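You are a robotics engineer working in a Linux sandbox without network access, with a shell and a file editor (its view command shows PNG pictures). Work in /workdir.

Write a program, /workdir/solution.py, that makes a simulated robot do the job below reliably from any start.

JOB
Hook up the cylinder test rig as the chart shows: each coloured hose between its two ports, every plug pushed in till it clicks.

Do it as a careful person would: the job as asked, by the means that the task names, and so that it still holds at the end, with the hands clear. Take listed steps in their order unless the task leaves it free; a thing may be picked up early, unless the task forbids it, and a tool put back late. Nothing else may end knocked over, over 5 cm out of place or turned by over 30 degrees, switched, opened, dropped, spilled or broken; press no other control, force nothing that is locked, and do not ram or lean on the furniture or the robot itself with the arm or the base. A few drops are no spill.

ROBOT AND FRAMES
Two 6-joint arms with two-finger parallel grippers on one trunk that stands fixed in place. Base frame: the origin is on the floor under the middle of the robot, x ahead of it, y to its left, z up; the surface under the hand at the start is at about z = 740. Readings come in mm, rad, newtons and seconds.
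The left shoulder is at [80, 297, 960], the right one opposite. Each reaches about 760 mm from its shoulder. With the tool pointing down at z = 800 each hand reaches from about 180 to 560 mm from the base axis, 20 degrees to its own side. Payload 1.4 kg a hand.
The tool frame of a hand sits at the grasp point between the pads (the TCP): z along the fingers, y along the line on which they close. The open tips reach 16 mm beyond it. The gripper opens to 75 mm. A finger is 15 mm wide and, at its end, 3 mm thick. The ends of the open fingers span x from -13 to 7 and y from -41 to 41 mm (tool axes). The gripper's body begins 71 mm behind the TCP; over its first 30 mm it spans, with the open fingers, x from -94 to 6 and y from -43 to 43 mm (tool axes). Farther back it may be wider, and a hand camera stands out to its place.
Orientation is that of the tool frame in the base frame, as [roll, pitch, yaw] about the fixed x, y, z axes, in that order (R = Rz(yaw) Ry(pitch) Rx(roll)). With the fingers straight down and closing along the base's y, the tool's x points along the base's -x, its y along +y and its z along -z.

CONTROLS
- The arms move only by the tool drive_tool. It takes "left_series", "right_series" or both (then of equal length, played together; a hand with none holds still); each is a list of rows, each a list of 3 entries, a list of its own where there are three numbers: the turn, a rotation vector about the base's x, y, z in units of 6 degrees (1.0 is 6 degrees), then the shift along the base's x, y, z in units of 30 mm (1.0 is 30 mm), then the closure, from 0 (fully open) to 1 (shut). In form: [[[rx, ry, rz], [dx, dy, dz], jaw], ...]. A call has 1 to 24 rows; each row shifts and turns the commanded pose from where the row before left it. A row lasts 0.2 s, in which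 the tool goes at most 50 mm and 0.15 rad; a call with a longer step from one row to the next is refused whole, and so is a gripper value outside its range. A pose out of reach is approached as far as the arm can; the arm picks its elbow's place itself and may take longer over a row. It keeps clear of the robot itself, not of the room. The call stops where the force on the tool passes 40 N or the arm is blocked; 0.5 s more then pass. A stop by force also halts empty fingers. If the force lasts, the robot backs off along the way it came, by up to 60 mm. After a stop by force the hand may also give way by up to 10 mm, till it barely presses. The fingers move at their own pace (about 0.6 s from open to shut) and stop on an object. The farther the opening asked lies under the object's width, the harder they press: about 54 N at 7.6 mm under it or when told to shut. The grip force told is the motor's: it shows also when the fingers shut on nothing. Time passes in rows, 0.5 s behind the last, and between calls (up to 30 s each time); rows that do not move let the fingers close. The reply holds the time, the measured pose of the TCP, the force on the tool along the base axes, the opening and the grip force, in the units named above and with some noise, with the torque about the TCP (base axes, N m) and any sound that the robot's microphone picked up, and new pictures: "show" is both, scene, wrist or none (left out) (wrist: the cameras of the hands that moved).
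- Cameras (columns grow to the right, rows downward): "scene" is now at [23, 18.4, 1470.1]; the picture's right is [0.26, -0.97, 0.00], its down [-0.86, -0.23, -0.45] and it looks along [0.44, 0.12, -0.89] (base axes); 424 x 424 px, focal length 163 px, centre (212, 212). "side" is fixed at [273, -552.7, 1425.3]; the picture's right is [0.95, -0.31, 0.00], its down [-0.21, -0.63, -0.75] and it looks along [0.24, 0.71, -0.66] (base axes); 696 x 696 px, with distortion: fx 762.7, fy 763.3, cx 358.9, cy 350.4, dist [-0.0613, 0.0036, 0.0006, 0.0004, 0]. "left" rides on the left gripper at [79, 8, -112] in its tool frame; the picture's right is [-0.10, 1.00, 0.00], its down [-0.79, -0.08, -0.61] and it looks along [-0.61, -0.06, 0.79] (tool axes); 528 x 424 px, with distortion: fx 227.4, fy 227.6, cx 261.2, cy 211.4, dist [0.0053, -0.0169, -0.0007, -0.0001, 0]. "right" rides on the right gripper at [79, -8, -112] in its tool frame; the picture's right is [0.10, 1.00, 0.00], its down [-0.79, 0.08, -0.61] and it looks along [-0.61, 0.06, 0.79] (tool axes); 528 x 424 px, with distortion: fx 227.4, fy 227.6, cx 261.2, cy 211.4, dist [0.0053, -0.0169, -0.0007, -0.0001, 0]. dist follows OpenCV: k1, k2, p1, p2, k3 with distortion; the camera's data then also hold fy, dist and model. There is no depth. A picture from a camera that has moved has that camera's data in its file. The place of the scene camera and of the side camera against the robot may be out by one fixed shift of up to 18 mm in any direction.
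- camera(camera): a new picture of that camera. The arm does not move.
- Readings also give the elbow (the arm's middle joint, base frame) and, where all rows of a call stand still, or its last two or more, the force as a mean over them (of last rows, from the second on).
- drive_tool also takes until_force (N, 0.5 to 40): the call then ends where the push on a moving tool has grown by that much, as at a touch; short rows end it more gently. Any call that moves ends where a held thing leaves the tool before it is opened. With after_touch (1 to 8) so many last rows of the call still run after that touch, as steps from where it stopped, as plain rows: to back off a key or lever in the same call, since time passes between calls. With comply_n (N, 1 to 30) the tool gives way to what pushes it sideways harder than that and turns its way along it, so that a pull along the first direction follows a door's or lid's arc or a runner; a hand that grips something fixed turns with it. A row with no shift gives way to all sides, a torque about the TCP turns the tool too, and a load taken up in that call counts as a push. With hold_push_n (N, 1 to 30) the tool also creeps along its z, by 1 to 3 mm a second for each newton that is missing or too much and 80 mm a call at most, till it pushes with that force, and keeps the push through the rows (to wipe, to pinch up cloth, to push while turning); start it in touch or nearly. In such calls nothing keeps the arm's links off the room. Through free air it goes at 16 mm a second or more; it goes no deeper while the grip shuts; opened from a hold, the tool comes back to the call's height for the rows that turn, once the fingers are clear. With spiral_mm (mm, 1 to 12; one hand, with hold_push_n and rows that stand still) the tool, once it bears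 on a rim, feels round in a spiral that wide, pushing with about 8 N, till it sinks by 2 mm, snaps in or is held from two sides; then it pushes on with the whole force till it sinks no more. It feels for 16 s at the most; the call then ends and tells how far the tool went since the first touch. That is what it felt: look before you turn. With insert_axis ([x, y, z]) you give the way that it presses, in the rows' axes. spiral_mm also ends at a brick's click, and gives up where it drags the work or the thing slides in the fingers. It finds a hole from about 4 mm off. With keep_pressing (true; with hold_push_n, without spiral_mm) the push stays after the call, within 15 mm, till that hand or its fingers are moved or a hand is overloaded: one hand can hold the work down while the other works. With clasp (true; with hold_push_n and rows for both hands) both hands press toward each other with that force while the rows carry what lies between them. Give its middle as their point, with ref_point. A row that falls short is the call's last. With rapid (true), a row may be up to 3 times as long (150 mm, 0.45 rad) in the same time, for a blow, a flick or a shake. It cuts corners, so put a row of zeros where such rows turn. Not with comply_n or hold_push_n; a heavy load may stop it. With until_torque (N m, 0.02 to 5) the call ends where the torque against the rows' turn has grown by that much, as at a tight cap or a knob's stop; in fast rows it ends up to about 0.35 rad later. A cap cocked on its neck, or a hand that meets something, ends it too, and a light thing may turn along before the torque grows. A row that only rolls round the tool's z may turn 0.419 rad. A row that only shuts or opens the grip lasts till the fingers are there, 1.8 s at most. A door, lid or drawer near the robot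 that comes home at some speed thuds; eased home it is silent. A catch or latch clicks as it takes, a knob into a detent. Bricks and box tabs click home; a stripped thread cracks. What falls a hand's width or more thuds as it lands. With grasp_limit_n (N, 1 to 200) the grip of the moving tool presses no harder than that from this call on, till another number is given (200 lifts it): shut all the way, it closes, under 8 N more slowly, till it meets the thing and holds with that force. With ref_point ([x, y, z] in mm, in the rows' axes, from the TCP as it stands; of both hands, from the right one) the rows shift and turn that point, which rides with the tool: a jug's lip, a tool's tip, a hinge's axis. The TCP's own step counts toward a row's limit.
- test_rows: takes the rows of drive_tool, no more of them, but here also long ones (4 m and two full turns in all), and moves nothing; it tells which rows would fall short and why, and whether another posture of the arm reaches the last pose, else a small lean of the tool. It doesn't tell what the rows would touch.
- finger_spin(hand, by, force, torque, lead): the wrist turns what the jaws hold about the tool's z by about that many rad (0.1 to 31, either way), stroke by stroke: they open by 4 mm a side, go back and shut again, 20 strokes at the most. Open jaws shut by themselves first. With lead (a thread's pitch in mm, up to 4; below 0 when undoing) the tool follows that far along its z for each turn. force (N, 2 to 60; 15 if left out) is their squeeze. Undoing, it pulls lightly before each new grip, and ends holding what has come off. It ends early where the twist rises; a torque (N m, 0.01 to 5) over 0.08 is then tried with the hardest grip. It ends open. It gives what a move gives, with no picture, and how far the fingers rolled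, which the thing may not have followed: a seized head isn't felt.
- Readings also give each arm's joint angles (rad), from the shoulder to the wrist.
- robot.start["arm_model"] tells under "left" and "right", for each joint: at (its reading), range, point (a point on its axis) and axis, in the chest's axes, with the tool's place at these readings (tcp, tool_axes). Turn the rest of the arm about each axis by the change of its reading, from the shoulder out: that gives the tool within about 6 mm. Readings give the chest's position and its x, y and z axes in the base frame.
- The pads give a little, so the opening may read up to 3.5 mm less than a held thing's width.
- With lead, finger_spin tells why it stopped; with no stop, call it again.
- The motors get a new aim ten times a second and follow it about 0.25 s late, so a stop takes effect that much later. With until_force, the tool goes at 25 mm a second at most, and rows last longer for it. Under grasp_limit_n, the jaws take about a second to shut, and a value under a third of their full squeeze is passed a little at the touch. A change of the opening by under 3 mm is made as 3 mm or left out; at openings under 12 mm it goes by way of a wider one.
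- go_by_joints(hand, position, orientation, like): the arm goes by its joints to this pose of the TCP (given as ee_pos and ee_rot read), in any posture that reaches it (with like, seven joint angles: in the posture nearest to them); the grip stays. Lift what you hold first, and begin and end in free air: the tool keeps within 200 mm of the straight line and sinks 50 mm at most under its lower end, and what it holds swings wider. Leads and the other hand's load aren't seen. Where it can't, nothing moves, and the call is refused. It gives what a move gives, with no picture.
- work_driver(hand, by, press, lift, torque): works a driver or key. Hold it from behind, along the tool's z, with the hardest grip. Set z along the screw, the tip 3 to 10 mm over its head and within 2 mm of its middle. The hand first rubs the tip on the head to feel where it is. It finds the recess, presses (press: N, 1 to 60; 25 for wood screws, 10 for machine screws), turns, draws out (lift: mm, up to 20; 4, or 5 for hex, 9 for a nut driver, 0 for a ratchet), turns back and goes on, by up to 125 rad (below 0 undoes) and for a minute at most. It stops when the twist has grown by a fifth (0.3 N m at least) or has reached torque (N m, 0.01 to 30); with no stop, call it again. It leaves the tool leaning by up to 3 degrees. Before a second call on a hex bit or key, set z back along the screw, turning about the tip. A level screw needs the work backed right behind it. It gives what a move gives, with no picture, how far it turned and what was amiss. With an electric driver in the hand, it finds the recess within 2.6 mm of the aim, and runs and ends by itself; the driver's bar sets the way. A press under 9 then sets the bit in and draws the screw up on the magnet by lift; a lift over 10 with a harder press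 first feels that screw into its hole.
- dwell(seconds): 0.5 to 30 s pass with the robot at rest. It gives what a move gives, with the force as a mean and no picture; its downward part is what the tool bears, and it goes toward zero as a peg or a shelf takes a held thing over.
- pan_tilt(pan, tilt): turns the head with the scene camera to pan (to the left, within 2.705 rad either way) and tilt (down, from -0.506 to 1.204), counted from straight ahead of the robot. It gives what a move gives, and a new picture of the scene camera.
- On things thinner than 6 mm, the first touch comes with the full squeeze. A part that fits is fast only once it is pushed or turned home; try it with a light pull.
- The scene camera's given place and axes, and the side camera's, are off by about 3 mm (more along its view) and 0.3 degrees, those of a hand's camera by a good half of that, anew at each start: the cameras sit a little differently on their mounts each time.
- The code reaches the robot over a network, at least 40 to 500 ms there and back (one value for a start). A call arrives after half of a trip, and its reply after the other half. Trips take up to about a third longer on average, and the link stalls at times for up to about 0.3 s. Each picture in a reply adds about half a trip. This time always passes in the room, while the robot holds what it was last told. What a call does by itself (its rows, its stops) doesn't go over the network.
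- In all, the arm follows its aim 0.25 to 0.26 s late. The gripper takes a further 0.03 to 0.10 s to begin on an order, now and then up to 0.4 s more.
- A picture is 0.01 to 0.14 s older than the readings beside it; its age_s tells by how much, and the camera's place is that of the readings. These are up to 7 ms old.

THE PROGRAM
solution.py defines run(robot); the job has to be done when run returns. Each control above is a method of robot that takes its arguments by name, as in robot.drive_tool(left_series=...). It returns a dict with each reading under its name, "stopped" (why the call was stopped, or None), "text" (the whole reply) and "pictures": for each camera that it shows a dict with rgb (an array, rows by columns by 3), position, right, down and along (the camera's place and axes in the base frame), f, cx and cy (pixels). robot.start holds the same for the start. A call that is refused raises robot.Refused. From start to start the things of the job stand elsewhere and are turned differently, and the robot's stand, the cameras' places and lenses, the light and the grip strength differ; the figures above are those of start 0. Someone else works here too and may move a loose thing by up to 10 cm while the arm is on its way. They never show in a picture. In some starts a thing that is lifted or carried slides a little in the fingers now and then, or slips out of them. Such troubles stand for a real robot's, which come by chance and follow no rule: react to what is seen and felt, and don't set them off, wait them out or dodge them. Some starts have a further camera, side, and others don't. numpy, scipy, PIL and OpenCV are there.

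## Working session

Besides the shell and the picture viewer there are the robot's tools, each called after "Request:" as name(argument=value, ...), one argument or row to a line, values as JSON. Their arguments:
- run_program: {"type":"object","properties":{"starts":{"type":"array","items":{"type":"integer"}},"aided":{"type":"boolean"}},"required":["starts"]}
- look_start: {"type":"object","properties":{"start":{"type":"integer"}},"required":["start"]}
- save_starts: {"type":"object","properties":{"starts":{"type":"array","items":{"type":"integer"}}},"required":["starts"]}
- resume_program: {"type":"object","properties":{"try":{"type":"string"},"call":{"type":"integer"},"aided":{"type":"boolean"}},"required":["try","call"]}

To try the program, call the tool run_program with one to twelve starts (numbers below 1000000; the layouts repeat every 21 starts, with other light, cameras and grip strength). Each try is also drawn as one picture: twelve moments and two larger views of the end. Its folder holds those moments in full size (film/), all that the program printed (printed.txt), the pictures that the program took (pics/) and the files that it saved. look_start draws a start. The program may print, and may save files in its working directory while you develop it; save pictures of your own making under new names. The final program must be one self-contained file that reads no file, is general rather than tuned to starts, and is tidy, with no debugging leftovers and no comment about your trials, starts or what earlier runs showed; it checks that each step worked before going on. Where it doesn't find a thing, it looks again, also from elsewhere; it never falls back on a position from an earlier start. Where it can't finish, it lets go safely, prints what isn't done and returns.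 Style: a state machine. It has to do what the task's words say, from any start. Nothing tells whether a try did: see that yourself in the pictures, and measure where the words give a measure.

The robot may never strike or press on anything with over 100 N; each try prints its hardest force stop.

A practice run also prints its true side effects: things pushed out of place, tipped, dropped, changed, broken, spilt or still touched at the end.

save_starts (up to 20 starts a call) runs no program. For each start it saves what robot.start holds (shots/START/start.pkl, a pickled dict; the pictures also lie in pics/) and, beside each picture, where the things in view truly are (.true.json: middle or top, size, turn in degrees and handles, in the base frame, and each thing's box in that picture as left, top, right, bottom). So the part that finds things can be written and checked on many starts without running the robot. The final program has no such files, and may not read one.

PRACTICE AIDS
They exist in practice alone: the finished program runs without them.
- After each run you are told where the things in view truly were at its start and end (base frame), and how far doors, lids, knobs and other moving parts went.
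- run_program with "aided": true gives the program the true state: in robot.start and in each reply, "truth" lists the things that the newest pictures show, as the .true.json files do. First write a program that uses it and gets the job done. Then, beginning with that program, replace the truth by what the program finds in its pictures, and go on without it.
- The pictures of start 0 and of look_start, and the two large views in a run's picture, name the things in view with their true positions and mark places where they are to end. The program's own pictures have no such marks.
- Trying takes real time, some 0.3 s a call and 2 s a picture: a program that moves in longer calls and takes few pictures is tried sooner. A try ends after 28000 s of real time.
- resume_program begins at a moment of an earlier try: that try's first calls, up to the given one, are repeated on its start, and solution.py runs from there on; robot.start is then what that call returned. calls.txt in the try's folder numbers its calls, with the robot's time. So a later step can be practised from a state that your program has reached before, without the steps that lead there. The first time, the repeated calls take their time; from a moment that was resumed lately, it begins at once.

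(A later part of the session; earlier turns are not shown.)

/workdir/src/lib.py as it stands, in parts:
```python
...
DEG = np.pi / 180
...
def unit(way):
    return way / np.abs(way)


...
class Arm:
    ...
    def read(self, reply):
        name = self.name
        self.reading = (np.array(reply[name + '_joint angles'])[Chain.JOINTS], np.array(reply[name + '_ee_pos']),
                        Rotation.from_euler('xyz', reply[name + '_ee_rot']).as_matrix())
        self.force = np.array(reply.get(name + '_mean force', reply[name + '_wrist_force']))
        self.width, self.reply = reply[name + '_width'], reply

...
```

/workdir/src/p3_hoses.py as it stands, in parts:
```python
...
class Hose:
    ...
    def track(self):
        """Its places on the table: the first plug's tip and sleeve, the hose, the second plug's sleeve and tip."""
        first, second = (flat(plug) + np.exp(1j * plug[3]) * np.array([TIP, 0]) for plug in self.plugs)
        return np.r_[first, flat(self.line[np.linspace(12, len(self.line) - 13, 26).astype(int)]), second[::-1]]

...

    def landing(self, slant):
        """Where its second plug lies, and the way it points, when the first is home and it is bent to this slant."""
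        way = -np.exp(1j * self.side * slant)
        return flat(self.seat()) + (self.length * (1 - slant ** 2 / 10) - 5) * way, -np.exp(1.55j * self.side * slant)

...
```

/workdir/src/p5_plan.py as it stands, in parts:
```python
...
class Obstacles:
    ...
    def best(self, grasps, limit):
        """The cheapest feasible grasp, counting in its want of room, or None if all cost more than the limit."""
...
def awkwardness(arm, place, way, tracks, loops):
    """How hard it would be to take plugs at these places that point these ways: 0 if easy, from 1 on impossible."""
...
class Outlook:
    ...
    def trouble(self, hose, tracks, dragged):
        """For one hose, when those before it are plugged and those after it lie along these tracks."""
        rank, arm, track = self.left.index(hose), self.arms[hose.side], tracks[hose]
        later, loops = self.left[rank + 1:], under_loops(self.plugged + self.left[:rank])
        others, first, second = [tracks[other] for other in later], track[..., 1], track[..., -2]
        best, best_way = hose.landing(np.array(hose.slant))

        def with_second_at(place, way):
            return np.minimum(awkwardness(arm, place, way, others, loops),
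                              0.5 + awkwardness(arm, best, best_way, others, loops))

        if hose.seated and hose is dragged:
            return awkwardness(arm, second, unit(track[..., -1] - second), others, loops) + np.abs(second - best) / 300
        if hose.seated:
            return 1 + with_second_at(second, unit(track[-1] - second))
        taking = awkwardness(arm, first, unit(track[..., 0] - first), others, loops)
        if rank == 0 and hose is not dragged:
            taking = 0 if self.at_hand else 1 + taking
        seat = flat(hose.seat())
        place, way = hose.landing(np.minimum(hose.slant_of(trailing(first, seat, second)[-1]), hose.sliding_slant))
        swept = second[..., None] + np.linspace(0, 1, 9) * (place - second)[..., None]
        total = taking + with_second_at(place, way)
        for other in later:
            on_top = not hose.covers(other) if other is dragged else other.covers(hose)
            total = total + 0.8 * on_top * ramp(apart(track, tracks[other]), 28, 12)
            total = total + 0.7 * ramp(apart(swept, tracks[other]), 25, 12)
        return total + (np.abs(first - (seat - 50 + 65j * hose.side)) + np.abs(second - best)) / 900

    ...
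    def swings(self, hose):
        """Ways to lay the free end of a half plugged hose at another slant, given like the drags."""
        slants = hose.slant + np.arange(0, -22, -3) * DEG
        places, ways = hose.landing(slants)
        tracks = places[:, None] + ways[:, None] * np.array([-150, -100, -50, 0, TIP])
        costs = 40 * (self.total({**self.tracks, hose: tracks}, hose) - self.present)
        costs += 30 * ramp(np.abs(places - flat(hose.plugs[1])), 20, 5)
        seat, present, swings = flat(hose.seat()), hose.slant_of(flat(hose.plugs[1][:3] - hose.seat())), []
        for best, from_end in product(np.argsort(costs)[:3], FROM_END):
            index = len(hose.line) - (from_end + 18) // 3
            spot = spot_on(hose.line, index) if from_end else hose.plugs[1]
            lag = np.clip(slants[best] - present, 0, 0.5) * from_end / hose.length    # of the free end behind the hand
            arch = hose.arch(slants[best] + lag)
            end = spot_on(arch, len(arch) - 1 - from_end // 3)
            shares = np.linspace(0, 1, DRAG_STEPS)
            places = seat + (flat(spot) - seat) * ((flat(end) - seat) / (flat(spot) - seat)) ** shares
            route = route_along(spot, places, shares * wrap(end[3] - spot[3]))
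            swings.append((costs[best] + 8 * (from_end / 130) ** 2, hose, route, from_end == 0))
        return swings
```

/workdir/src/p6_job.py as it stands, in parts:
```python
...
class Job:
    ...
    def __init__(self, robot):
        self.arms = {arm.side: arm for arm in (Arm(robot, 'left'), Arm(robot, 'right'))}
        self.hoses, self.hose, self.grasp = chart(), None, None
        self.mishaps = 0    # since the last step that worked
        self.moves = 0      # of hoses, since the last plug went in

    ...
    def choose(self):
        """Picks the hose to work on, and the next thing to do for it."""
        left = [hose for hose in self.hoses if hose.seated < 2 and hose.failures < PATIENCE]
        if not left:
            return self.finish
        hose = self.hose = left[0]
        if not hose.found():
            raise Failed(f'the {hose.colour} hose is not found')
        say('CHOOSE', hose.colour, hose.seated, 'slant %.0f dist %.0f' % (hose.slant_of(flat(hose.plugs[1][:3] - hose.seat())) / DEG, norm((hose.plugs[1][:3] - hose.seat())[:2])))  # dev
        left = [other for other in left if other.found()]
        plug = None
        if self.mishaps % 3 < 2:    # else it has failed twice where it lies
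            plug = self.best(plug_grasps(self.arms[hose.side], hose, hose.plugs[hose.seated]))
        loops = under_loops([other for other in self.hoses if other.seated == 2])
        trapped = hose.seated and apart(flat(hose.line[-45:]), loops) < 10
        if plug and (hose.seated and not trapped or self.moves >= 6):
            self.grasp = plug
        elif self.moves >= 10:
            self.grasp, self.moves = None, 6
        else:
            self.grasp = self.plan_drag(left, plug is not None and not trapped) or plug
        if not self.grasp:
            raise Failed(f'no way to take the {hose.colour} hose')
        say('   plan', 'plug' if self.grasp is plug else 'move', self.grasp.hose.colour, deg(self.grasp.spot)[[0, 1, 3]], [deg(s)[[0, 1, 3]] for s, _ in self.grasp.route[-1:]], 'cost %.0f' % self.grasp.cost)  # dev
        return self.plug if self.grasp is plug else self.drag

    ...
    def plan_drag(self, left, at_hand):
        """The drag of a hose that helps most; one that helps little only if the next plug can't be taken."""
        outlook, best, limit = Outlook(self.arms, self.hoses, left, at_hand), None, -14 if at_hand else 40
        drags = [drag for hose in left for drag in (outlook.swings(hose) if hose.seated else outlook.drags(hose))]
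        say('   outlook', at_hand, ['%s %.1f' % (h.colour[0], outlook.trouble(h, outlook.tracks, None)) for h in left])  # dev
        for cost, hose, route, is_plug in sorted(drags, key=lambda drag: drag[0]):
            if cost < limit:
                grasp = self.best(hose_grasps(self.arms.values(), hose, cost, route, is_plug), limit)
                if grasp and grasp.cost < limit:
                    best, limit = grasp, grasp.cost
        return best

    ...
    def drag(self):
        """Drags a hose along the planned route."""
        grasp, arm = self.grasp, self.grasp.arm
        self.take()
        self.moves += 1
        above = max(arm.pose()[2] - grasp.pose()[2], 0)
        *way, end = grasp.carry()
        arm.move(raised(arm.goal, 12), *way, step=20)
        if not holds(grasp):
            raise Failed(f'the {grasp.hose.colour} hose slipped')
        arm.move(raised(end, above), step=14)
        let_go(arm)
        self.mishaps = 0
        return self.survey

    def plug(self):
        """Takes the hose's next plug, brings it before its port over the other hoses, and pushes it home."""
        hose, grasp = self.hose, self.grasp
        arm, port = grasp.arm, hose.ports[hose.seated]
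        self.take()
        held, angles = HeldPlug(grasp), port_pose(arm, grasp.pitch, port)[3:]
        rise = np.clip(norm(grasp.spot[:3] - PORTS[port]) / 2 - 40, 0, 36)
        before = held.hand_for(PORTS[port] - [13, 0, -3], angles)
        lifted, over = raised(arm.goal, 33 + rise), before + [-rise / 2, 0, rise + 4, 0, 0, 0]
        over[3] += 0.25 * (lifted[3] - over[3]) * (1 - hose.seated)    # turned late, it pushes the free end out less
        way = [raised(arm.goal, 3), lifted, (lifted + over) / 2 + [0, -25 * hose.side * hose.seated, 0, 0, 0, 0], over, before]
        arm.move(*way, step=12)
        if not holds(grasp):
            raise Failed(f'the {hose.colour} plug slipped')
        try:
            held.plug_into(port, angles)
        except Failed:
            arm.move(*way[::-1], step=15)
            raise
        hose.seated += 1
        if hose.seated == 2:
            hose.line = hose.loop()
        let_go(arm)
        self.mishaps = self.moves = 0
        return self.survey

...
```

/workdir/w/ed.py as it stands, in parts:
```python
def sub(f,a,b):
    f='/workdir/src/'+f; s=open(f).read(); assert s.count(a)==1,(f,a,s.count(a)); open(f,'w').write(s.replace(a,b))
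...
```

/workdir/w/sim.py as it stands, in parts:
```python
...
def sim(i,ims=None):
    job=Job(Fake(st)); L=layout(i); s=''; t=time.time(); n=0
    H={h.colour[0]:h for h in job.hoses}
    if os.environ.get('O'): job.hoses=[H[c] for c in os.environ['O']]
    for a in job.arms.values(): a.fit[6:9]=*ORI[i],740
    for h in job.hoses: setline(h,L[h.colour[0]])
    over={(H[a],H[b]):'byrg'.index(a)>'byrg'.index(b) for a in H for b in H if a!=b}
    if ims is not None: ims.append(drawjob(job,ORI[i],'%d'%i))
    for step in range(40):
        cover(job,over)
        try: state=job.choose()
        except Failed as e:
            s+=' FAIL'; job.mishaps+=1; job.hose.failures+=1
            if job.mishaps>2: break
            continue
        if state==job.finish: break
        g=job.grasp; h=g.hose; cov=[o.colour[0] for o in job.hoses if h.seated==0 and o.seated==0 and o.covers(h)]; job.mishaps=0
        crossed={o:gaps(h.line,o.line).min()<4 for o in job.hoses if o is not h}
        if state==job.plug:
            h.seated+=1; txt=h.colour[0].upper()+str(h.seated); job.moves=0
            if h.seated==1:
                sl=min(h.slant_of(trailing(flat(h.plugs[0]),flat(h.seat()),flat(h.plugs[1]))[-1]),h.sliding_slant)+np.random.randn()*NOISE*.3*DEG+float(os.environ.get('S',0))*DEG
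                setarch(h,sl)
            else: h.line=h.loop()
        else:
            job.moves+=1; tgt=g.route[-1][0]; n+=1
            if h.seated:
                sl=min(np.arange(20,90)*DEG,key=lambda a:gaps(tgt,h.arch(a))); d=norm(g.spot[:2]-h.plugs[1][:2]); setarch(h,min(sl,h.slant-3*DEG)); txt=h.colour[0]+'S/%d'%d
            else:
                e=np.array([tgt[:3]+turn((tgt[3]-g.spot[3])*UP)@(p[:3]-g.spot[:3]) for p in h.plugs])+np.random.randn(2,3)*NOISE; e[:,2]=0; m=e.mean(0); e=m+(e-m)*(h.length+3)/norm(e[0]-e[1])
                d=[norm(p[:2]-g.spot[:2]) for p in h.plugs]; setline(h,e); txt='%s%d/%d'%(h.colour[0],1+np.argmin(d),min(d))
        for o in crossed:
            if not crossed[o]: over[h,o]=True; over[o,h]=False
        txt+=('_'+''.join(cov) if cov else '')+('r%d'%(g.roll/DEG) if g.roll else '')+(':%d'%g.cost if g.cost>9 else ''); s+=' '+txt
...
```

```bash
cd /workdir/src; sed -n 135,222p p2_rig.py; cat build.py; ./build.py; cd ../w; cat lg.sh ins.sh tries.py; (OMP_NUM_THREADS=1 timeout 550 python3 sim.py > sim0.txt 2>&1 &) ; S=-20 OMP_NUM_THREADS=1 timeout 540 python3 sim.py > sim1.txt 2>&1; cat sim0.txt sim1.txt
```

```text
        for port in PORT_ROW:
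            hole = find_port(view, port, port_reach)
            if hole is not None:
                points, pixels = np.vstack([points, port, port]), np.vstack([pixels, hole, hole])
                normals = np.vstack([normals, np.eye(2)])
        is_edge = np.arange(len(points)) < edges
        noise, outlier = np.where(is_edge, 1.0, 0.15), np.where(is_edge, 0.6 * edge_reach, 2.5 * port_reach)
        for _ in range(6):
            at = view.pixels(points)
            miss = ((at - pixels) * normals).sum(1) / noise
            slope = np.stack([((view.pixels(points + 0.1 * e) - at) * normals).sum(1) / 0.1 for e in np.eye(3)], 1)
            slope = np.c_[-slope, np.cross(slope, points - view.place)] / noise[:, None]
            weights = 1 / (1 + (miss / outlier) ** 2) ** 2
            told = slope.T @ (slope * weights[:, None])
            moved = np.r_[view.place - place, turn_of(view.axes @ axes.T)]
            step = -np.linalg.solve(told + certainty, slope.T @ (weights * miss) + certainty @ moved)
            view.place, view.axes = view.place + step[:3], turn(step[3:]) @ view.axes
    return told, weights[:edges].sum(), int((weights[edges:].reshape(-1, 2).min(1) > 0.3).sum())


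def port_spots(rgb):
    """The pixels that look most like dark holes in brass rings."""
    warmth = np.log((rgb[..., 0] + 12) / (rgb[..., 2] + 12))
    brass = np.log(rgb[..., 0] + 12) + warmth
    score = np.zeros(brass.shape, np.float32)
    for radius in (1.6, 2.1, 2.8, 3.6, 4.6, 6.0):
        bright, warm = (cv2.GaussianBlur(m, (0, 0), 0.3 * radius) for m in (brass, warmth))
        around = []
        for dx, dy in circle(8) * [1.5 * radius, 1.35 * radius]:
            shift = np.float32([[1, 0, dx], [0, 1, dy]])
            around.append(np.minimum(
                cv2.warpAffine(bright, shift, brass.shape[::-1], borderMode=cv2.BORDER_REPLICATE) - bright,
                2 * cv2.warpAffine(warm, shift, brass.shape[::-1]) - 0.4))
        score = np.maximum(score, np.min(around, 0))
    rows, columns = np.nonzero((score > 0.22) & (score == cv2.dilate(score, np.ones((7, 7)))))
    return np.c_[columns, rows][np.argsort(-score[rows, columns])[:16]]


def rig_guesses(view):
    """Places and axes of the camera at which the port-like spots of its picture would be the rig's ports."""
    height, axes = view.place[2], view.axes
    spots = port_spots(view.rgb)
    rays = view.rays(spots)
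    paint = cv2.blur(view.rgb, (3, 3)) + 10
    valve = np.array([[0, y, z] for y in (-60, -24, 24, 60) for z in (20, 45, 62)])
    supply = np.array([[0, y, z] for y in (249, 277) for z in (18, 66)])
    guesses = []
    for pair, askew in product(combinations(rays[rays[:, 2] < -0.05], 2), np.array([-5, 0, 5]) * DEG):
        across = np.cross(*pair) / norm(np.cross(*pair))
        if abs(across[1]) > 0.2:
            continue
        swing = turn(np.cross([0, across[1], 0], across)) @ turn(askew * across)
        left, right = sorted((swing @ ray / norm((swing @ ray)[::2]) for ray in pair), key=lambda ray: -ray[1])
        for first, second in combinations(PORT_ROW, 2):
            view.place, view.axes = first - left * (first - second)[1] / (left - right)[1], swing @ axes
            if abs(view.place[2] - height) < 50:
                matches = np.exp(-(norm(view.pixels(PORT_ROW)[:, None] - spots).min(1) / 4) ** 2).sum()
                blue, red = sample(paint, view.pixels(valve)), sample(paint, view.pixels(supply))
                looks = 3 * (blue[:, 2] > 1.4 * blue[:, 0]).mean() + 1.5 * (red[:, 0] > 1.8 * red[:, 1]).mean()
                guesses.append((matches + looks, view.place, view.axes))
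    return [guess[1:] for guess in sorted(guesses, key=lambda guess: -guess[0])]


def locate_rig(view):
    """Places a view of which only the height and the tilt are roughly known; tells whether the rig was found."""
    height, loose = view.place[2], np.diag([30.0 ** -2] * 3 + [0.1 ** -2] * 3)
    fits = [(0, view.place, view.axes)]
    for view.place, view.axes in rig_guesses(view)[:4]:
        track_rig(view, loose, ((12, 12), (8, 8), (5, 4)))

        # The ports lie in one line, so the tilt about that line has to come from the blocks' edges.
        arm, axes, edges, tilts = view.place - PORTS['A'], view.axes, rig_edges(view.place), []
        if len(edges[0]) == 0:
            continue
        for tilt in np.arange(-14, 14.1, 0.4) * DEG:
            view.place, view.axes = PORTS['A'] + turn([0, tilt, 0]) @ arm, turn([0, tilt, 0]) @ axes
            pixels, normals, _ = edge_normals(view, *edges)
            contrast = norm(sample(view.soft, pixels + 1.2 * normals) - sample(view.soft, pixels - 1.2 * normals))
            shown = view.shows(edges[0]) > 0.99
            likely = np.exp(-0.5 * ((view.place[2] - height) / 35) ** 2)
            tilts.append((likely * np.minimum(contrast, 0.7)[shown].sum() / (shown.sum() + 20), view.place, view.axes))
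        _, view.place, view.axes = max(tilts, key=lambda tilt: tilt[0])
        _, edges, ports = track_rig(view, loose, ((3, 3), (2, 2)))
        if ports >= 4 and abs(view.place[2] - height) < 30:
            fits.append((edges + 25 * ports, view.place, view.axes))
    score, view.place, view.axes = max(fits, key=lambda fit: fit[0])
    say('   rig', [int(fit[0]) for fit in fits])  # dev
    return score > 380
#!/usr/bin/env python3
"""build.py [extra files]: dev build into ../solution.py and lib.py; build.py final: stripped build"""
import sys,glob,re,os
os.chdir(os.path.dirname(os.path.abspath(__file__)))
src=''.join(open(f).read() for f in sorted(glob.glob('p[0-9]_*.py')))
open('lib.py','w').write(src)
if sys.argv[1:]==['final']:
    src=''.join(l for l in src.splitlines(True) if not l.rstrip().endswith('# dev'))
    src=re.sub(r'\n{4,}','\n\n\n',src).rstrip()+'\n'
else: src+=''.join(open(f).read() for f in sys.argv[1:])
open('../solution.py','w').write(src)
#!/bin/bash
# brief log
f=$(ls -d /workdir/runs/$1*|head -1)/out.txt
grep -vE '^(left|right) move|^  view|^   plug |^   press|^   in hand|STATE (survey|choose)' $f | sed -E 's/ +/ /g; s/\[ /[/g; s/\. / /g; s/\.\]/]/g' | cut -c1-${2:-150}
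#!/bin/bash
# ins.sh RUN CALL: the insertion log of the plug state that begins at CALL
f=$(ls -d /workdir/runs/$1*|head -1)/out.txt
awk -v c="$2" '/^STATE/{on=($4==c)} on' $f | grep -vE '^(left|right) move|^   plug ' | sed -E 's/ +/ /g; s/\[ /[/g; s/\. / /g; s/\.\]/]/g; s/ \]/]/g' | cut -c1-${3:-140}
import sys,re,glob
for d in sorted(sum([glob.glob('/workdir/runs/%s*'%a) for a in sys.argv[1:]],[])):
    L=open(d+'/out.txt').read().split('\n'); out=[]
    for l in L:
        if l.startswith('STATE'):
            call=l.split()[3]; cur=None
        if l.startswith('   try'):
            if cur is None: cur=[call,l.split()[1],0,'']; out.append(cur)
            cur[2]+=1
        if l.startswith('FAILED') and cur: cur[3]='F'
    print(d[14:],' '.join('c%s:%s x%d%s'%tuple(c) for c in out))
0 (490, 96) 3  g1/52 y1/0 G1 G2 Y1 Y2 b2/157_r B1 B2 R1 R2r-7 13s
1 (540, 46) 5  g2/0 y2/97 G1 G2 b1/0_r Y1 Y2 B1 bS/96 B2 r1/52 R1 R2 16s
2 (540, -4) 30  G1 G2 r1/154 Y1r-7:14 Y2 b1/73r-7 r1/0 B1 bS/96 bS/97 bS/97 bS/97 bS/97 bS/97 bS/97 bS/97 bS/97 bS/97 FAIL bS/97 bS/97 bS/97 bS/97 FAIL bS/97 bS/97 bS/97 bS/97 FAIL bS/97 bS/97 bS/97 bS/97 FAIL bS/97 bS/97 bS/97 bS/97 FAIL bS/97 38s
3 (490, -104) 5  r1/52 G1 G2 y1/0_r y1/154_r y1/0 Y1 Y2 b2/0r-20 B1 B2 R1r7 R2 21s
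4 (440, 46) 6  r2/0r-14 b1/52 G1:15 gS/126 G2r7 b2/52 Y1r-21:33 yS/126r-20 Y2r-7 B1 B2r-7:9 R1 rS/194 R2r-7:14 18s
5 (540, -54) 4  g2/52 r1/0 G1 G2 y2/127 Y1 Y2 b2/0 B1 B2 R1 R2 16s
6 (490, -4) 3  g1/52 G1 G2 Y1 Y2 b2/73 b1/0 B1 B2r-21:18 R1 R2 14s
7 (490, -4) 4  g1/0 G1 G2 y2/52 Y1r-14 Y2 b2/0 B1 B2r-7 r1/0r20 R1 R2 14s
8 (440, 46) 8  g2/154r-20 r2/97_gr-7 G1 gS/126 G2r7 Y1r-21:10 yS/126 Y2r-7 b2/97 b1/52_r B1 bS/96 B2 R1 rS/194 R2r-7:14 20s
9 (540, -4) 3  r2/52 G1r-7:18 G2 Y1 Y2 r2/0 B1r14:15 bS/126 B2 R1 R2 9s
10 (540, -104) 3  b2/73 y2/0 G1:15 G2 Y1r-7:11 Y2 b2/0 B1 B2 R1 R2 11s
11 (490, -4) 6  g1/0 g2/0 r1/52r-7 G1 G2 Y1 Y2 b2/52_r b1/0_rr-7 b2/0 B1 B2 R1 R2 19s
12 (490, -4) 4  b1/0 r2/97_g y2/0 G1 G2 Y1 Y2 B1 bS/96 B2r-7 R1 R2 12s
13 (490, 46) 5  g1/0 r1/0 G1 G2 y2/0 r2/52_y b2/0_y Y1 Y2 B1 B2r-14:12 R1 R2 15s
14 (490, 96) 30  r2/52 G1:15 G2 Y1 Y2 r2/0 B1r21:18 bS/96 bS/97 bS/97 bS/97 bS/97 bS/97 bS/97 bS/97 bS/97 bS/97 FAIL bS/97 bS/97 bS/97 bS/97 FAIL bS/97 bS/97 bS/97 bS/97 FAIL bS/97 bS/97 bS/97 bS/97 FAIL bS/97 bS/97 bS/97 bS/97 FAIL bS/97 bS/97 40s
15 (540, -104) 3  y2/52 r1/0 G1 G2 Y1:15 Y2 b2/157_r B1 B2 R1r-7 R2 13s
16 (540, -54) 3  g1/0 G1 G2 b2/73_r y2/127 Y1 Y2 B1 B2 R1 R2 11s
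17 (540, 96) 4  g1/0 b2/0 G1 G2 y2/73 Y1 Y2 b2/0 B1r7 B2 R1 R2 14s
18 (540, 96) 6  g1/0 r1/127 y1/73 G1 G2 y2/127 Y1 Y2 b2/0r-20 b2/157 B1 B2 R1 R2 21s
19 (490, -54) 4  r1/0 G1 G2 y1/127r7 y2/52 Y1 Y2 B1r21:31 bS/96 B2 R1 R2 17s
20 (440, -54) 31  g2/97 G1 gS/194 G2r7 y1/154 Y1 yS/126r-7 Y2r-7 r2/52 B1r-7:30 bS/96 bS/97 bS/97 bS/97 bS/97 bS/97 bS/97 bS/97 bS/97 bS/97 FAIL bS/97 bS/97 bS/97 bS/97 FAIL bS/97 bS/97 bS/97 bS/97 FAIL bS/97 bS/97 bS/97 bS/97 FAIL bS/97 bS/97 bS/97 bS/97 41s
170
0 (490, 96) 7  g1/52 y1/0 G1 gS/96 G2 Y1 yS/156 Y2 b2/157_r B1 bS/157r14 B2r-7 R1 rS/156 R2 19s
1 (540, 46) 8  g2/0 y2/97 G1 gS/0 G2 b1/0_r Y1 yS/126 Y2 B1 bS/0 B2 r1/52 R1 rS/96 R2 19s
2 (540, -4) 31  G1 gS/96 G2 r1/154 Y1r-7:14 yS/0 Y2 b1/73r-7 r1/0 B1 bS/97 bS/97 bS/97 bS/97 bS/97 bS/97 bS/97 bS/97 bS/97 bS/97 FAIL bS/97 bS/97 bS/97 bS/97 FAIL bS/97 bS/97 bS/97 bS/97 FAIL bS/97 bS/97 bS/97 bS/97 FAIL bS/97 bS/97 bS/97 bS/97 39s
3 (490, -104) 9  r1/52 G1 gS/156 G2 y1/0_r y1/154_r y1/0 Y1 yS/96 Y2 b2/0r-20 B1 bS/127r20 B2r-21:25 R1r7 rS/156 R2 29s
4 (440, 46) 31  r2/0r-14 b1/52 G1:15 gS/195 G2r7 b2/52 Y1r-21:33 yS/195r14 Y2r-7 B1 r1/0 r1/52 r1/0 r1/52 r1/0 r1/51 r1/0 r1/52 r1/0 r1/52 FAIL r1/0 r1/52 r1/0 r1/51 FAIL r1/0 r1/52 r1/0 r1/52 FAIL r2/0 r1/0 r1/0 r1/0 FAIL r2/0 r1/0 r1/0 r1/0 54s
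5 (540, -54) 8  g2/52 r1/0 G1 gS/96 G2 y2/127 Y1 yS/51 Y2 b2/0 B1 bS/97 B2r-21:10 R1 rS/96 R2 17s
6 (490, -4) 7  g1/52 G1 gS/195 G2 Y1 yS/156 Y2 b2/73 b1/0 B1 bS/127r14 B2r-21:25 R1 rS/156 R2 18s
7 (490, -4) 9  g1/0 G1 y1/0 y2/0 gS/195 G2 Y1 yS/156 Y2 b2/0 B1 bS/127r14 B2r-21:25 r1/0r20 R1 rS/156 R2 24s
8 (440, 46) 31  g2/154r-20 r2/97_gr-7 G1 gS/195 G2r7 Y1r-21:10 b2/73 r1/0_b:17 r1/0_b:18 yS/195:18 Y2r-7 b1/52_r B1 r1/0 r1/0 r1/0 r1/0 r1/0 r1/0 r1/0 r1/0 r1/0 r1/0 FAIL r1/52 r1/0 r1/0 r1/0 FAIL r1/0 r1/0 r1/0 r1/0 FAIL r1/0 r1/0 r1/0 r1/0 FAIL r1/0 65s
9 (540, -4) 6  r2/52 G1r-7:18 gS/96 G2 Y1 yS/0 Y2 r2/0 B1r14:15 bS/0 B2 R1 rS/96 R2 14s
10 (540, -104) 7  b2/73 y2/0 G1:15 gS/156 G2 Y1r-7:11 yS/0 Y2 b2/0 B1 bS/97 B2r-21:10 R1 rS/96 R2 18s
11 (490, -4) 10  g1/0 g2/0 r1/52r-7 G1 gS/156 G2 Y1 yS/156 Y2 b2/52_r b1/0_rr-7 b2/0 B1 bS/127r20 B2r-21:25 R1 rS/156 R2 27s
12 (490, -4) 8  b1/0 r2/97_g y2/0 G1 gS/156 G2 Y1 yS/156 Y2 B1 bS/127r7 bS/96 B2r-7 R1 rS/156 R2 19s
13 (490, 46) 9  g1/0 r1/0 G1 gS/72r14 G2 y2/0 r2/52_y b2/0_y Y1 yS/156 Y2 B1 bS/127r14 B2r-21:25 R1 rS/156 R2 21s
14 (490, 96) 30  r2/52 G1:15 gS/96 G2 Y1 yS/156 Y2 r2/0 B1r21:18 bS/127r7 bS/97 bS/97 bS/97 bS/97 bS/97 bS/97 bS/97 bS/97 bS/97 FAIL bS/97 bS/97 bS/97 bS/97 FAIL bS/97 bS/97 bS/97 bS/97 FAIL bS/97 bS/97 bS/97 bS/97 FAIL bS/97 bS/97 bS/97 bS/97 FAIL 45s
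15 (540, -104) 7  y2/52 r1/0 G1 gS/72r-20 G2 Y1:15 yS/51 Y2 b2/157_r B1 bS/97 B2r-21:10 R1r-7 rS/96 R2 20s
16 (540, -54) 8  g1/0 G1 gS/96 G2 b2/73_r y2/127 Y1 yS/0 Y2 B1 bS/127 bS/126 B2 R1 rS/96 R2 19s
17 (540, 96) 8  g1/0 b2/0 G1 gS/51 G2 y2/73 Y1 yS/72r20 Y2 b2/0 B1r7 bS/97 B2r-21:10 R1 rS/126 R2 22s
18 (540, 96) 10  g1/0 r1/127 y1/73 G1 gS/51 G2 y2/127 Y1 yS/96 Y2 b2/0r-20 b2/157 B1 bS/97 B2r-21:10 R1 rS/126 R2 31s
```

```bash
cd /workdir/w; cat off.py | head -40; V=1 OMP_NUM_THREADS=1 timeout 540 python3 sim.py 2 2>&1 | sed -n 1,50p
```

```text
import sys; sys.path.insert(0,'/workdir/src')
from lib import *
import lib, glob
np.set_printoptions(precision=1,suppress=True,linewidth=190)
ORI={0:(490,96),1:(540,46),2:(540,-4),3:(490,-104),4:(440,46),5:(540,-54),6:(490,-4),7:(490,-4),8:(440,46),9:(540,-4),10:(540,-104),11:(490,-4),12:(490,-4),13:(490,46),14:(490,96),15:(540,-104),16:(540,-54),17:(540,96),18:(540,96),19:(490,-54),20:(440,-54)}
class Fake:
    def __init__(s,st): s.start=st
def load(run):
    D=glob.glob('/workdir/runs/'+run)[0]; log=pickle.load(open(D+'/log.pkl','rb')); pics=[f for f in sorted(glob.glob(D+'/pics/*_left.png')+glob.glob(D+'/pics/*_right.png'),key=lambda f:int(f.split('/')[-1].split('_')[0]))][2:]; rb=Fake(log[0]); arms={h:Arm(rb,h) for h in ('left','right')}; out=[]
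    k=-1
    for r in log[1:]:
        k+='shot' in r or 'view' in r
        if 'view' in r:
            d=r['view']; a=arms[d['h']]; a.read(r); a.fit=d['fit']; rgb=r['pictures'][a.name]['rgb'] if 'pictures' in r else cv2.imread(pics[k])[...,::-1].copy()
            v=View(rgb,a.lens,d['place'],d['axes'],a.free_of_hand(rgb.shape[:2])); v.__dict__.update(d); v.reading=a.reading; v.reply=r; v.arm=a; v.width=a.width; out.append(v)
    return arms,out
def grid(ims,cols,f='v.png'):
    ims=list(ims)
    while len(ims)%cols: ims.append(np.zeros_like(ims[0]))
    cv2.imwrite(f,np.vstack([np.hstack(ims[i:i+cols]) for i in range(0,len(ims),cols)]))
CHOOSE green 0 slant 42 dist 238
   outlook True ['g 0.3', 'y 3.2', 'b 2.2', 'r 1.4']
   plan plug green [-164.  -277.   -83.7] [] cost 0
CHOOSE green 1 slant 34 dist 292
   plan plug green [-264.4   35.4  127.3] [] cost 0
CHOOSE yellow 0 slant 88 dist 214
   outlook True ['y 1.9', 'b 2.2', 'r 1.4']
   plan move red [-72.5 161.9 108.3] [array([-181. ,  195. ,   67.8])] cost -24
CHOOSE yellow 0 slant 88 dist 214
   outlook True ['y 1.1', 'b 2.6', 'r 0.2']
   plan plug yellow [-39.  226.   91.7] [] cost 15
CHOOSE yellow 1 slant 34 dist 292
   plan plug yellow [-264.4  -35.4 -127.3] [] cost 0
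CHOOSE blue 0 slant 78 dist 433
   outlook False ['b 3.6', 'r 0.2']
   plan move blue [ -36.4 -165.3  102.1] [array([ -73. , -225. ,   95.2])] cost -76
CHOOSE blue 0 slant 77 dist 379
   outlook True ['b 1.5', 'r 0.2']
   plan move red [-122.9  337.6   67.8] [array([-163. ,  335. ,   74.7])] cost -15
CHOOSE blue 0 slant 77 dist 379
   outlook True ['b 1.1', 'r 0.3']
   plan plug blue [ -66.3 -297.6  -84.8] [] cost 0
CHOOSE blue 1 slant 66 dist 375
   outlook False ['b 2.0', 'r 0.3']
   plan move blue [-185.2   18.4   89.3] [array([-163.6,   21.2,   83.7])] cost -35
CHOOSE blue 1 slant 67 dist 373
   outlook False ['b 2.0', 'r 0.3']
   plan move blue [-180.8   19.    88.2] [array([-164.6,   21. ,   84. ])] cost -35
CHOOSE blue 1 slant 67 dist 373
   outlook False ['b 2.0', 'r 0.3']
   plan move blue [-180.8   19.    88.2] [array([-164.6,   21. ,   84. ])] cost -35
CHOOSE blue 1 slant 67 dist 373
   outlook False ['b 2.0', 'r 0.3']
   plan move blue [-180.8   19.    88.2] [array([-164.6,   21. ,   84. ])] cost -35
CHOOSE blue 1 slant 67 dist 373
   outlook False ['b 2.0', 'r 0.3']
   plan move blue [-180.8   19.    88.2] [array([-164.6,   21. ,   84. ])] cost -35
CHOOSE blue 1 slant 67 dist 373
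   outlook False ['b 2.0', 'r 0.3']
   plan move blue [-180.8   19.    88.2] [array([-164.6,   21. ,   84. ])] cost -35
CHOOSE blue 1 slant 67 dist 373
   outlook False ['b 2.0', 'r 0.3']
   plan move blue [-180.8   19.    88.2] [array([-164.6,   21. ,   84. ])] cost -35
CHOOSE blue 1 slant 67 dist 373
   outlook False ['b 2.0', 'r 0.3']
   plan move blue [-180.8   19.    88.2] [array([-164.6,   21. ,   84. ])] cost -35
CHOOSE blue 1 slant 67 dist 373
   outlook False ['b 2.0', 'r 0.3']
   plan move blue [-180.8   19.    88.2] [array([-164.6,   21. ,   84. ])] cost -35
CHOOSE blue 1 slant 67 dist 373
```

View /workdir/w/v.png

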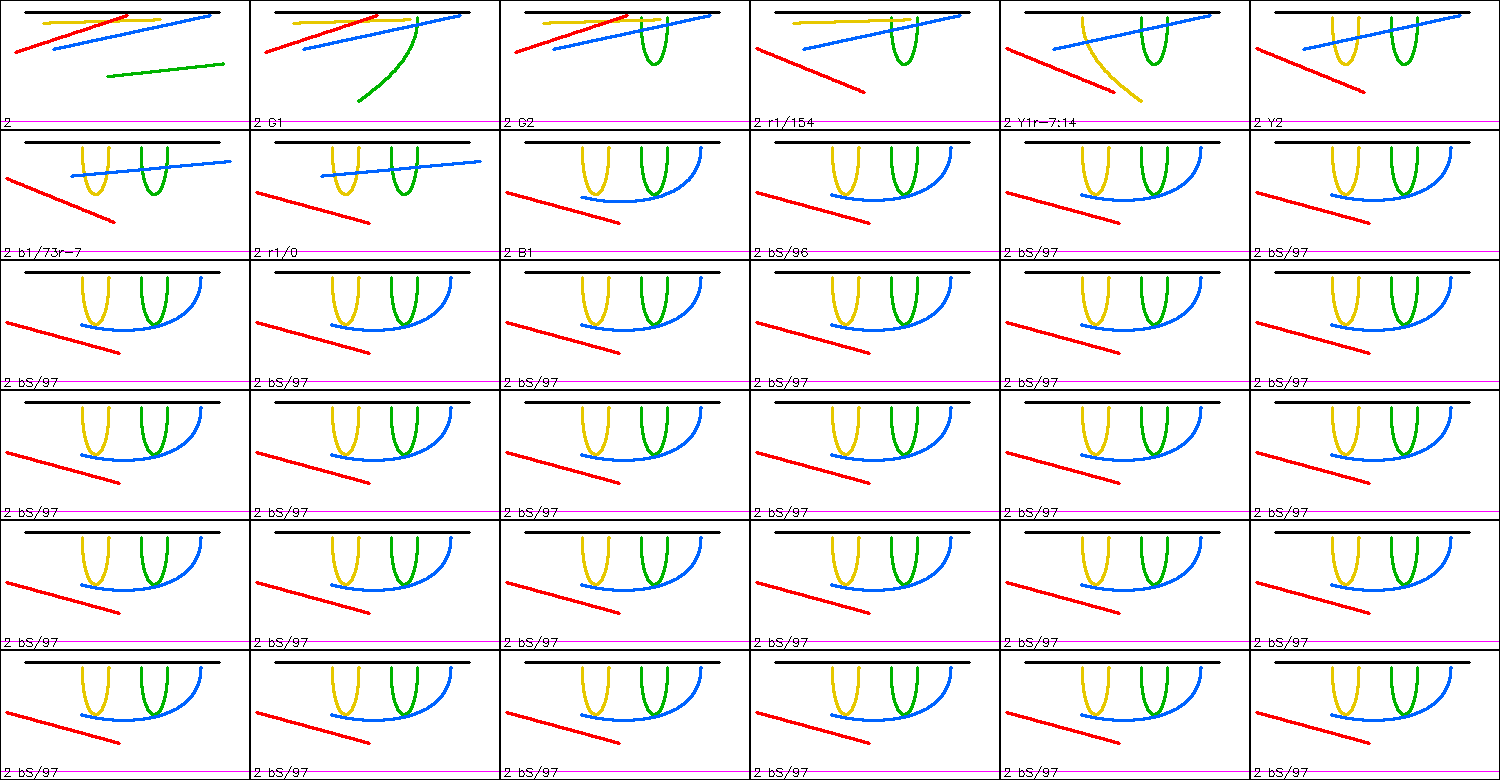

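```bash
cd /workdir/runs; ls | tail -22; for d in 019* 020* 021* 022*; do echo $d $(grep -E "^CHOOSE \w+ 1" $d/out.txt | awk '{printf "%s%s/%s ", substr($2,1,1), $5, $7}'); done; grep -hE "^   blue 1" 02[012]*/out.txt | head -30
```

```text
016_start4
016_start5
016_start7
016_start8
016_start9
017_start7
018_start2
019_start7
020_start7
021_start13
021_start4
021_start7
022_start0
022_start13
022_start20
022_start4
022_start7
022_start9
023_start0
023_start4
023_start7
023_start9
019_start7
020_start7 b70/364 b67/377 b66/379
021_start13 g32/292
021_start4 g29/264 g30/270 g29/256 g29/252
021_start7
022_start0 g35/292 y19/299 y42/276 b58/394 r4/303 r39/293
022_start13 g25/295 y33/287 b59/392 r32/290
022_start20 g53/276 y46/284 y45/284 y45/284 y45/284 y45/284 y45/284 y45/284 y45/284
022_start4 g34/279 g41/283 g38/290 g38/290 g38/290 g38/290 g38/290 g38/290 g38/290 y71/253 y67/261 y67/261 y67/261 y69/259 y17/300 y68/260 y64/265 y64/265 y64/265 y64/265 y64/265 y64/265 y64/265 y64/265 y58/272 y49/280 y49/281 y49/281 y49/280 y49/280 r65/252 r62/267 r61/268 r61/269 r60/269 r60/269 r60/269 r60/269 r60/269 r60/269 r60/269 r60/269
022_start7 g36/290 y62/254 y61/268 y60/269 y67/261 y64/264 y63/266 y62/267 y58/272 y57/272 y40/278 b71/365 b71/365 b71/365 b71/365 b71/365 b71/365 b71/365 b71/365 b71/365 b71/365 b71/365 b71/365 b71/365 b71/365 b72/365 b71/365 b71/365 b72/365 b71/365 b71/365 b71/365 b71/365 b71/365 b71/365 b71/365 b71/365 b72/365 b72/365 b71/365 b71/365 b72/365 b71/365 b72/365 b71/365 b71/365 b71/365 b71/365 b72/365 b71/365 b72/365 b71/365 r66/258 r24/294
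022_start9 g10/306 g8/302 g10/302 g8/302 g8/302 g10/306 g10/306 g11/302 y37/286 b65/380 b65/378 b64/372 b64/369 b64/367 r31/290
   blue 1 426 [ -22.2 -228.     0. ] [-143.8  114.6   74. ]
   blue 1 429 [ -22.2 -228.     0. ] [-172.1  117.7   86. ]
   blue 1 429 [ -22.2 -228.     0. ] [-175.3  119.2   90. ]
   blue 1 435 [ -22.2 -228.     0. ] [-232.   105.7   99.1]
   blue 1 435 [ -22.2 -228.     0. ] [-222.   109.8   96. ]
   blue 1 429 [ -22.2 -228.     0. ] [-138.1  117.9   69.2]
   blue 1 429 [ -22.2 -228.     0. ] [-138.3  117.9   69.2]
   blue 1 429 [ -22.2 -228.     0. ] [-138.3  117.9   69.3]
   blue 1 429 [ -22.2 -228.     0. ] [-138.3  117.9   69.3]
   blue 1 429 [ -22.2 -228.     0. ] [-138.2  117.9   69.2]
   blue 1 429 [ -22.2 -228.     0. ] [-138.2  117.9   69.2]
   blue 1 429 [ -22.2 -228.     0. ] [-138.1  117.9   69.2]
   blue 1 429 [ -22.2 -228.     0. ] [-138.3  117.9   69.3]
   blue 1 429 [ -22.2 -228.     0. ] [-138.2  117.9   69.2]
   blue 1 429 [ -22.2 -228.     0. ] [-138.3  117.9   69.3]
   blue 1 429 [ -22.2 -228.     0. ] [-138.2  117.9   69.2]
   blue 1 429 [ -22.2 -228.     0. ] [-138.   117.9   69.2]
   blue 1 429 [ -22.2 -228.     0. ] [-138.1  117.9   69.2]
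   blue 1 429 [ -22.2 -228.     0. ] [-138.   117.9   69.2]
   blue 1 429 [ -22.2 -228.     0. ] [-137.9  117.9   69.2]
   blue 1 429 [ -22.2 -228.     0. ] [-138.4  117.9   69.3]
   blue 1 429 [ -22.2 -228.     0. ] [-138.   117.9   69.2]
   blue 1 429 [ -22.2 -228.     0. ] [-137.8  117.9   69.1]
   blue 1 429 [ -22.2 -228.     0. ] [-138.   117.9   69.2]
   blue 1 429 [ -22.2 -228.     0. ] [-138.1  117.9   69.2]
   blue 1 429 [ -22.2 -228.     0. ] [-138.   117.9   69.2]
   blue 1 429 [ -22.2 -228.     0. ] [-138.3  117.9   69.2]
   blue 1 429 [ -22.2 -228.     0. ] [-138.2  117.9   69.2]
   blue 1 429 [ -22.2 -228.     0. ] [-138.1  117.9   69.2]
   blue 1 429 [ -22.2 -228.     0. ] [-138.4  117.9   69.3]
```

```bash
cd /workdir/w; cat ed.py; python3 - <<'E'
from ed import *
sub('p5_plan.py','''        best, best_way = hose.landing(np.array(hose.slant))

        def with_second_at(place, way):
            return np.minimum(awkwardness(arm, place, way, others, loops),
                              0.5 + awkwardness(arm, best, best_way, others, loops))

        if hose.seated and hose is dragged:
            return awkwardness(arm, second, unit(track[..., -1] - second), others, loops) + np.abs(second - best) / 300
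        if hose.seated:
            return 1 + with_second_at(second, unit(track[-1] - second))
''','''        places, ways = hose.landing(hose.slants()[:, None])
        swung = awkwardness(arm, places, ways, others, loops).min(0)
        if hose.seated:
            as_it_lies = awkwardness(arm, second, unit(track[..., -1] - second), others, loops)
            if hose is dragged:
                return 1.5 * as_it_lies + np.abs(second - places[0]) / 900
            return 0.4 + np.minimum(as_it_lies, swung) + 0.3 * as_it_lies
''')
sub('p5_plan.py','''        total = taking + with_second_at(place, way)
''','''        total = taking + np.minimum(awkwardness(arm, place, way, others, loops), 0.5 + swung)
''')
sub('p5_plan.py','np.abs(second - best)) / 900','np.abs(second - places[2])) / 900')
sub('p5_plan.py','''        slants = hose.slant + np.arange(0, -22, -3) * DEG
''','''        slants = hose.slants()
''')
sub('p3_hoses.py','''    def landing(self, slant):''','''    def slants(self):
        """The slants at which its free end may be laid."""
        return self.slant + np.arange(0, -22, -3) * DEG

    def landing(self, slant):''')
sub('p6_job.py','''        self.moves = 0      # of hoses, since the last plug went in''','''        self.dragged = []   # the hoses, since the last plug went in''')
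sub('p6_job.py','''        if plug and (hose.seated and not trapped or self.moves >= 6):
            self.grasp = plug
        elif self.moves >= 10:
            self.grasp, self.moves = None, 6
''','''        if plug and (hose.seated and not trapped or len(self.dragged) >= 6):
            self.grasp = plug
        elif len(self.dragged) >= 10:
            self.grasp, self.dragged = None, self.dragged[4:]
''')
sub('p6_job.py','''            if cost < limit:
                grasp = self.best(hose_grasps''','''            cost += 4 * self.dragged.count(hose)
            if cost < limit:
                grasp = self.best(hose_grasps''')
sub('p6_job.py','''        self.moves += 1
''','''        self.dragged.append(grasp.hose)
''')
sub('p6_job.py','''        self.mishaps = self.moves = 0
''','''        self.mishaps, self.dragged = 0, []
''')
sub('p6_job.py',"outlook.trouble(h, outlook.tracks, None))","outlook.trouble(h, outlook.tracks, None)[0])")
s=open('/workdir/w/sim.py').read().replace('job.moves=0','job.dragged=[]').replace('job.moves+=1','job.dragged.append(h)').replace('range(40)','range(26)')
open('/workdir/w/sim.py','w').write(s)
E
../src/build.py; (OMP_NUM_THREADS=1 timeout 550 python3 sim.py > sim0.txt 2>&1 &) ; S=-15 OMP_NUM_THREADS=1 timeout 560 python3 sim.py > sim1.txt 2>&1; cat sim0.txt sim1.txt
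```

```text
def sub(f,a,b):
    f='/workdir/src/'+f; s=open(f).read(); assert s.count(a)==1,(f,a,s.count(a)); open(f,'w').write(s.replace(a,b))
def cut(f,a,b,new):
    f='/workdir/src/'+f; s=open(f).read(); i=s.index(a); j=s.index(b,i) if b else len(s); open(f,'w').write(s[:i]+new+s[j:])
Traceback (most recent call last):
  File "/workdir/w/sim.py", line 61, in <module>
    print(sum(sim(i,ims) for i in (map(int,sys.argv[1:]) if sys.argv[1:] else range(21))))
          ~~~^^^^^^^^^^^^^^^^^^^^^^^^^^^^^^^^^^^^^^^^^^^^^^^^^^^^^^^^^^^^^^^^^^^^^^^^^^^^
  File "/workdir/w/sim.py", line 61, in <genexpr>
    print(sum(sim(i,ims) for i in (map(int,sys.argv[1:]) if sys.argv[1:] else range(21))))
              ~~~^^^^^^^
  File "/workdir/w/sim.py", line 33, in sim
    try: state=job.choose()
               ~~~~~~~~~~^^
  File "/workdir/src/lib.py", line 1413, in choose
    self.grasp = self.plan_drag(left, plug is not None and not trapped) or plug
                 ~~~~~~~~~~~~~~^^^^^^^^^^^^^^^^^^^^^^^^^^^^^^^^^^^^^^^^
  File "/workdir/src/lib.py", line 1429, in plan_drag
    outlook, best, limit = Outlook(self.arms, self.hoses, left, at_hand), None, -14 if at_hand else 40
                           ~~~~~~~^^^^^^^^^^^^^^^^^^^^^^^^^^^^^^^^^^^^^^
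  File "/workdir/src/lib.py", line 1095, in __init__
    self.present = self.total(self.tracks, None)
                   ~~~~~~~~~~^^^^^^^^^^^^^^^^^^^
  File "/workdir/src/lib.py", line 1123, in total
    return sum(weight * self.trouble(hose, tracks, dragged) for weight, hose in zip(self.WEIGHTS, self.left))
  File "/workdir/src/lib.py", line 1123, in <genexpr>
    return sum(weight * self.trouble(hose, tracks, dragged) for weight, hose in zip(self.WEIGHTS, self.left))
                        ~~~~~~~~~~~~^^^^^^^^^^^^^^^^^^^^^^^
  File "/workdir/src/lib.py", line 1103, in trouble
    swung = awkwardness(arm, places, ways, others, loops).min(0)
            ~~~~~~~~~~~^^^^^^^^^^^^^^^^^^^^^^^^^^^^^^^^^^
  File "/workdir/src/lib.py", line 1081, in awkwardness
    reached = reached + arm.reaches(np.stack(poses, -1)) / 2
                        ~~~~~~~~~~~^^^^^^^^^^^^^^^^^^^^^
  File "/workdir/src/lib.py", line 841, in reaches
    q, miss = self.joints(poses)
              ~~~~~~~~~~~^^^^^^^
  File "/workdir/src/lib.py", line 836, in joints
    q, miss = self.chain.inverse(poses[..., :3] @ swing.T + self.fit[6:9], swing @ tool_axes(poses))
                                                                                   ~~~~~~~~~^^^^^^^
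  File "/workdir/src/lib.py", line 85, in tool_axes
    return Rotation.from_euler('ZXY', angles).as_matrix() * [-1, 1, -1]
           ~~~~~~~~~~~~~~~~~~~^^^^^^^^^^^^^^^
  File "scipy/spatial/transform/_rotation.pyx", line 1428, in scipy.spatial.transform._rotation.Rotation.from_euler
  File "scipy/spatial/transform/_rotation.pyx", line 541, in scipy.spatial.transform._rotation._format_angles
ValueError: Expected `angles` to be at most 2-dimensional with width equal to number of axes specified, got (8, 1, 3) for shape
Traceback (most recent call last):
  File "/workdir/w/sim.py", line 61, in <module>
    print(sum(sim(i,ims) for i in (map(int,sys.argv[1:]) if sys.argv[1:] else range(21))))
          ~~~^^^^^^^^^^^^^^^^^^^^^^^^^^^^^^^^^^^^^^^^^^^^^^^^^^^^^^^^^^^^^^^^^^^^^^^^^^^^
  File "/workdir/w/sim.py", line 61, in <genexpr>
    print(sum(sim(i,ims) for i in (map(int,sys.argv[1:]) if sys.argv[1:] else range(21))))
              ~~~^^^^^^^
  File "/workdir/w/sim.py", line 33, in sim
    try: state=job.choose()
               ~~~~~~~~~~^^
  File "/workdir/src/lib.py", line 1413, in choose
    self.grasp = self.plan_drag(left, plug is not None and not trapped) or plug
                 ~~~~~~~~~~~~~~^^^^^^^^^^^^^^^^^^^^^^^^^^^^^^^^^^^^^^^^
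  File "/workdir/src/lib.py", line 1429, in plan_drag
    outlook, best, limit = Outlook(self.arms, self.hoses, left, at_hand), None, -14 if at_hand else 40
                           ~~~~~~~^^^^^^^^^^^^^^^^^^^^^^^^^^^^^^^^^^^^^^
  File "/workdir/src/lib.py", line 1095, in __init__
    self.present = self.total(self.tracks, None)
                   ~~~~~~~~~~^^^^^^^^^^^^^^^^^^^
  File "/workdir/src/lib.py", line 1123, in total
    return sum(weight * self.trouble(hose, tracks, dragged) for weight, hose in zip(self.WEIGHTS, self.left))
  File "/workdir/src/lib.py", line 1123, in <genexpr>
    return sum(weight * self.trouble(hose, tracks, dragged) for weight, hose in zip(self.WEIGHTS, self.left))
                        ~~~~~~~~~~~~^^^^^^^^^^^^^^^^^^^^^^^
  File "/workdir/src/lib.py", line 1103, in trouble
    swung = awkwardness(arm, places, ways, others, loops).min(0)
            ~~~~~~~~~~~^^^^^^^^^^^^^^^^^^^^^^^^^^^^^^^^^^
  File "/workdir/src/lib.py", line 1081, in awkwardness
    reached = reached + arm.reaches(np.stack(poses, -1)) / 2
                        ~~~~~~~~~~~^^^^^^^^^^^^^^^^^^^^^
  File "/workdir/src/lib.py", line 841, in reaches
    q, miss = self.joints(poses)
              ~~~~~~~~~~~^^^^^^^
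  File "/workdir/src/lib.py", line 836, in joints
    q, miss = self.chain.inverse(poses[..., :3] @ swing.T + self.fit[6:9], swing @ tool_axes(poses))
                                                                                   ~~~~~~~~~^^^^^^^
  File "/workdir/src/lib.py", line 85, in tool_axes
    return Rotation.from_euler('ZXY', angles).as_matrix() * [-1, 1, -1]
           ~~~~~~~~~~~~~~~~~~~^^^^^^^^^^^^^^^
  File "scipy/spatial/transform/_rotation.pyx", line 1428, in scipy.spatial.transform._rotation.Rotation.from_euler
  File "scipy/spatial/transform/_rotation.pyx", line 541, in scipy.spatial.transform._rotation._format_angles
ValueError: Expected `angles` to be at most 2-dimensional with width equal to number of axes specified, got (8, 1, 3) for shape
```

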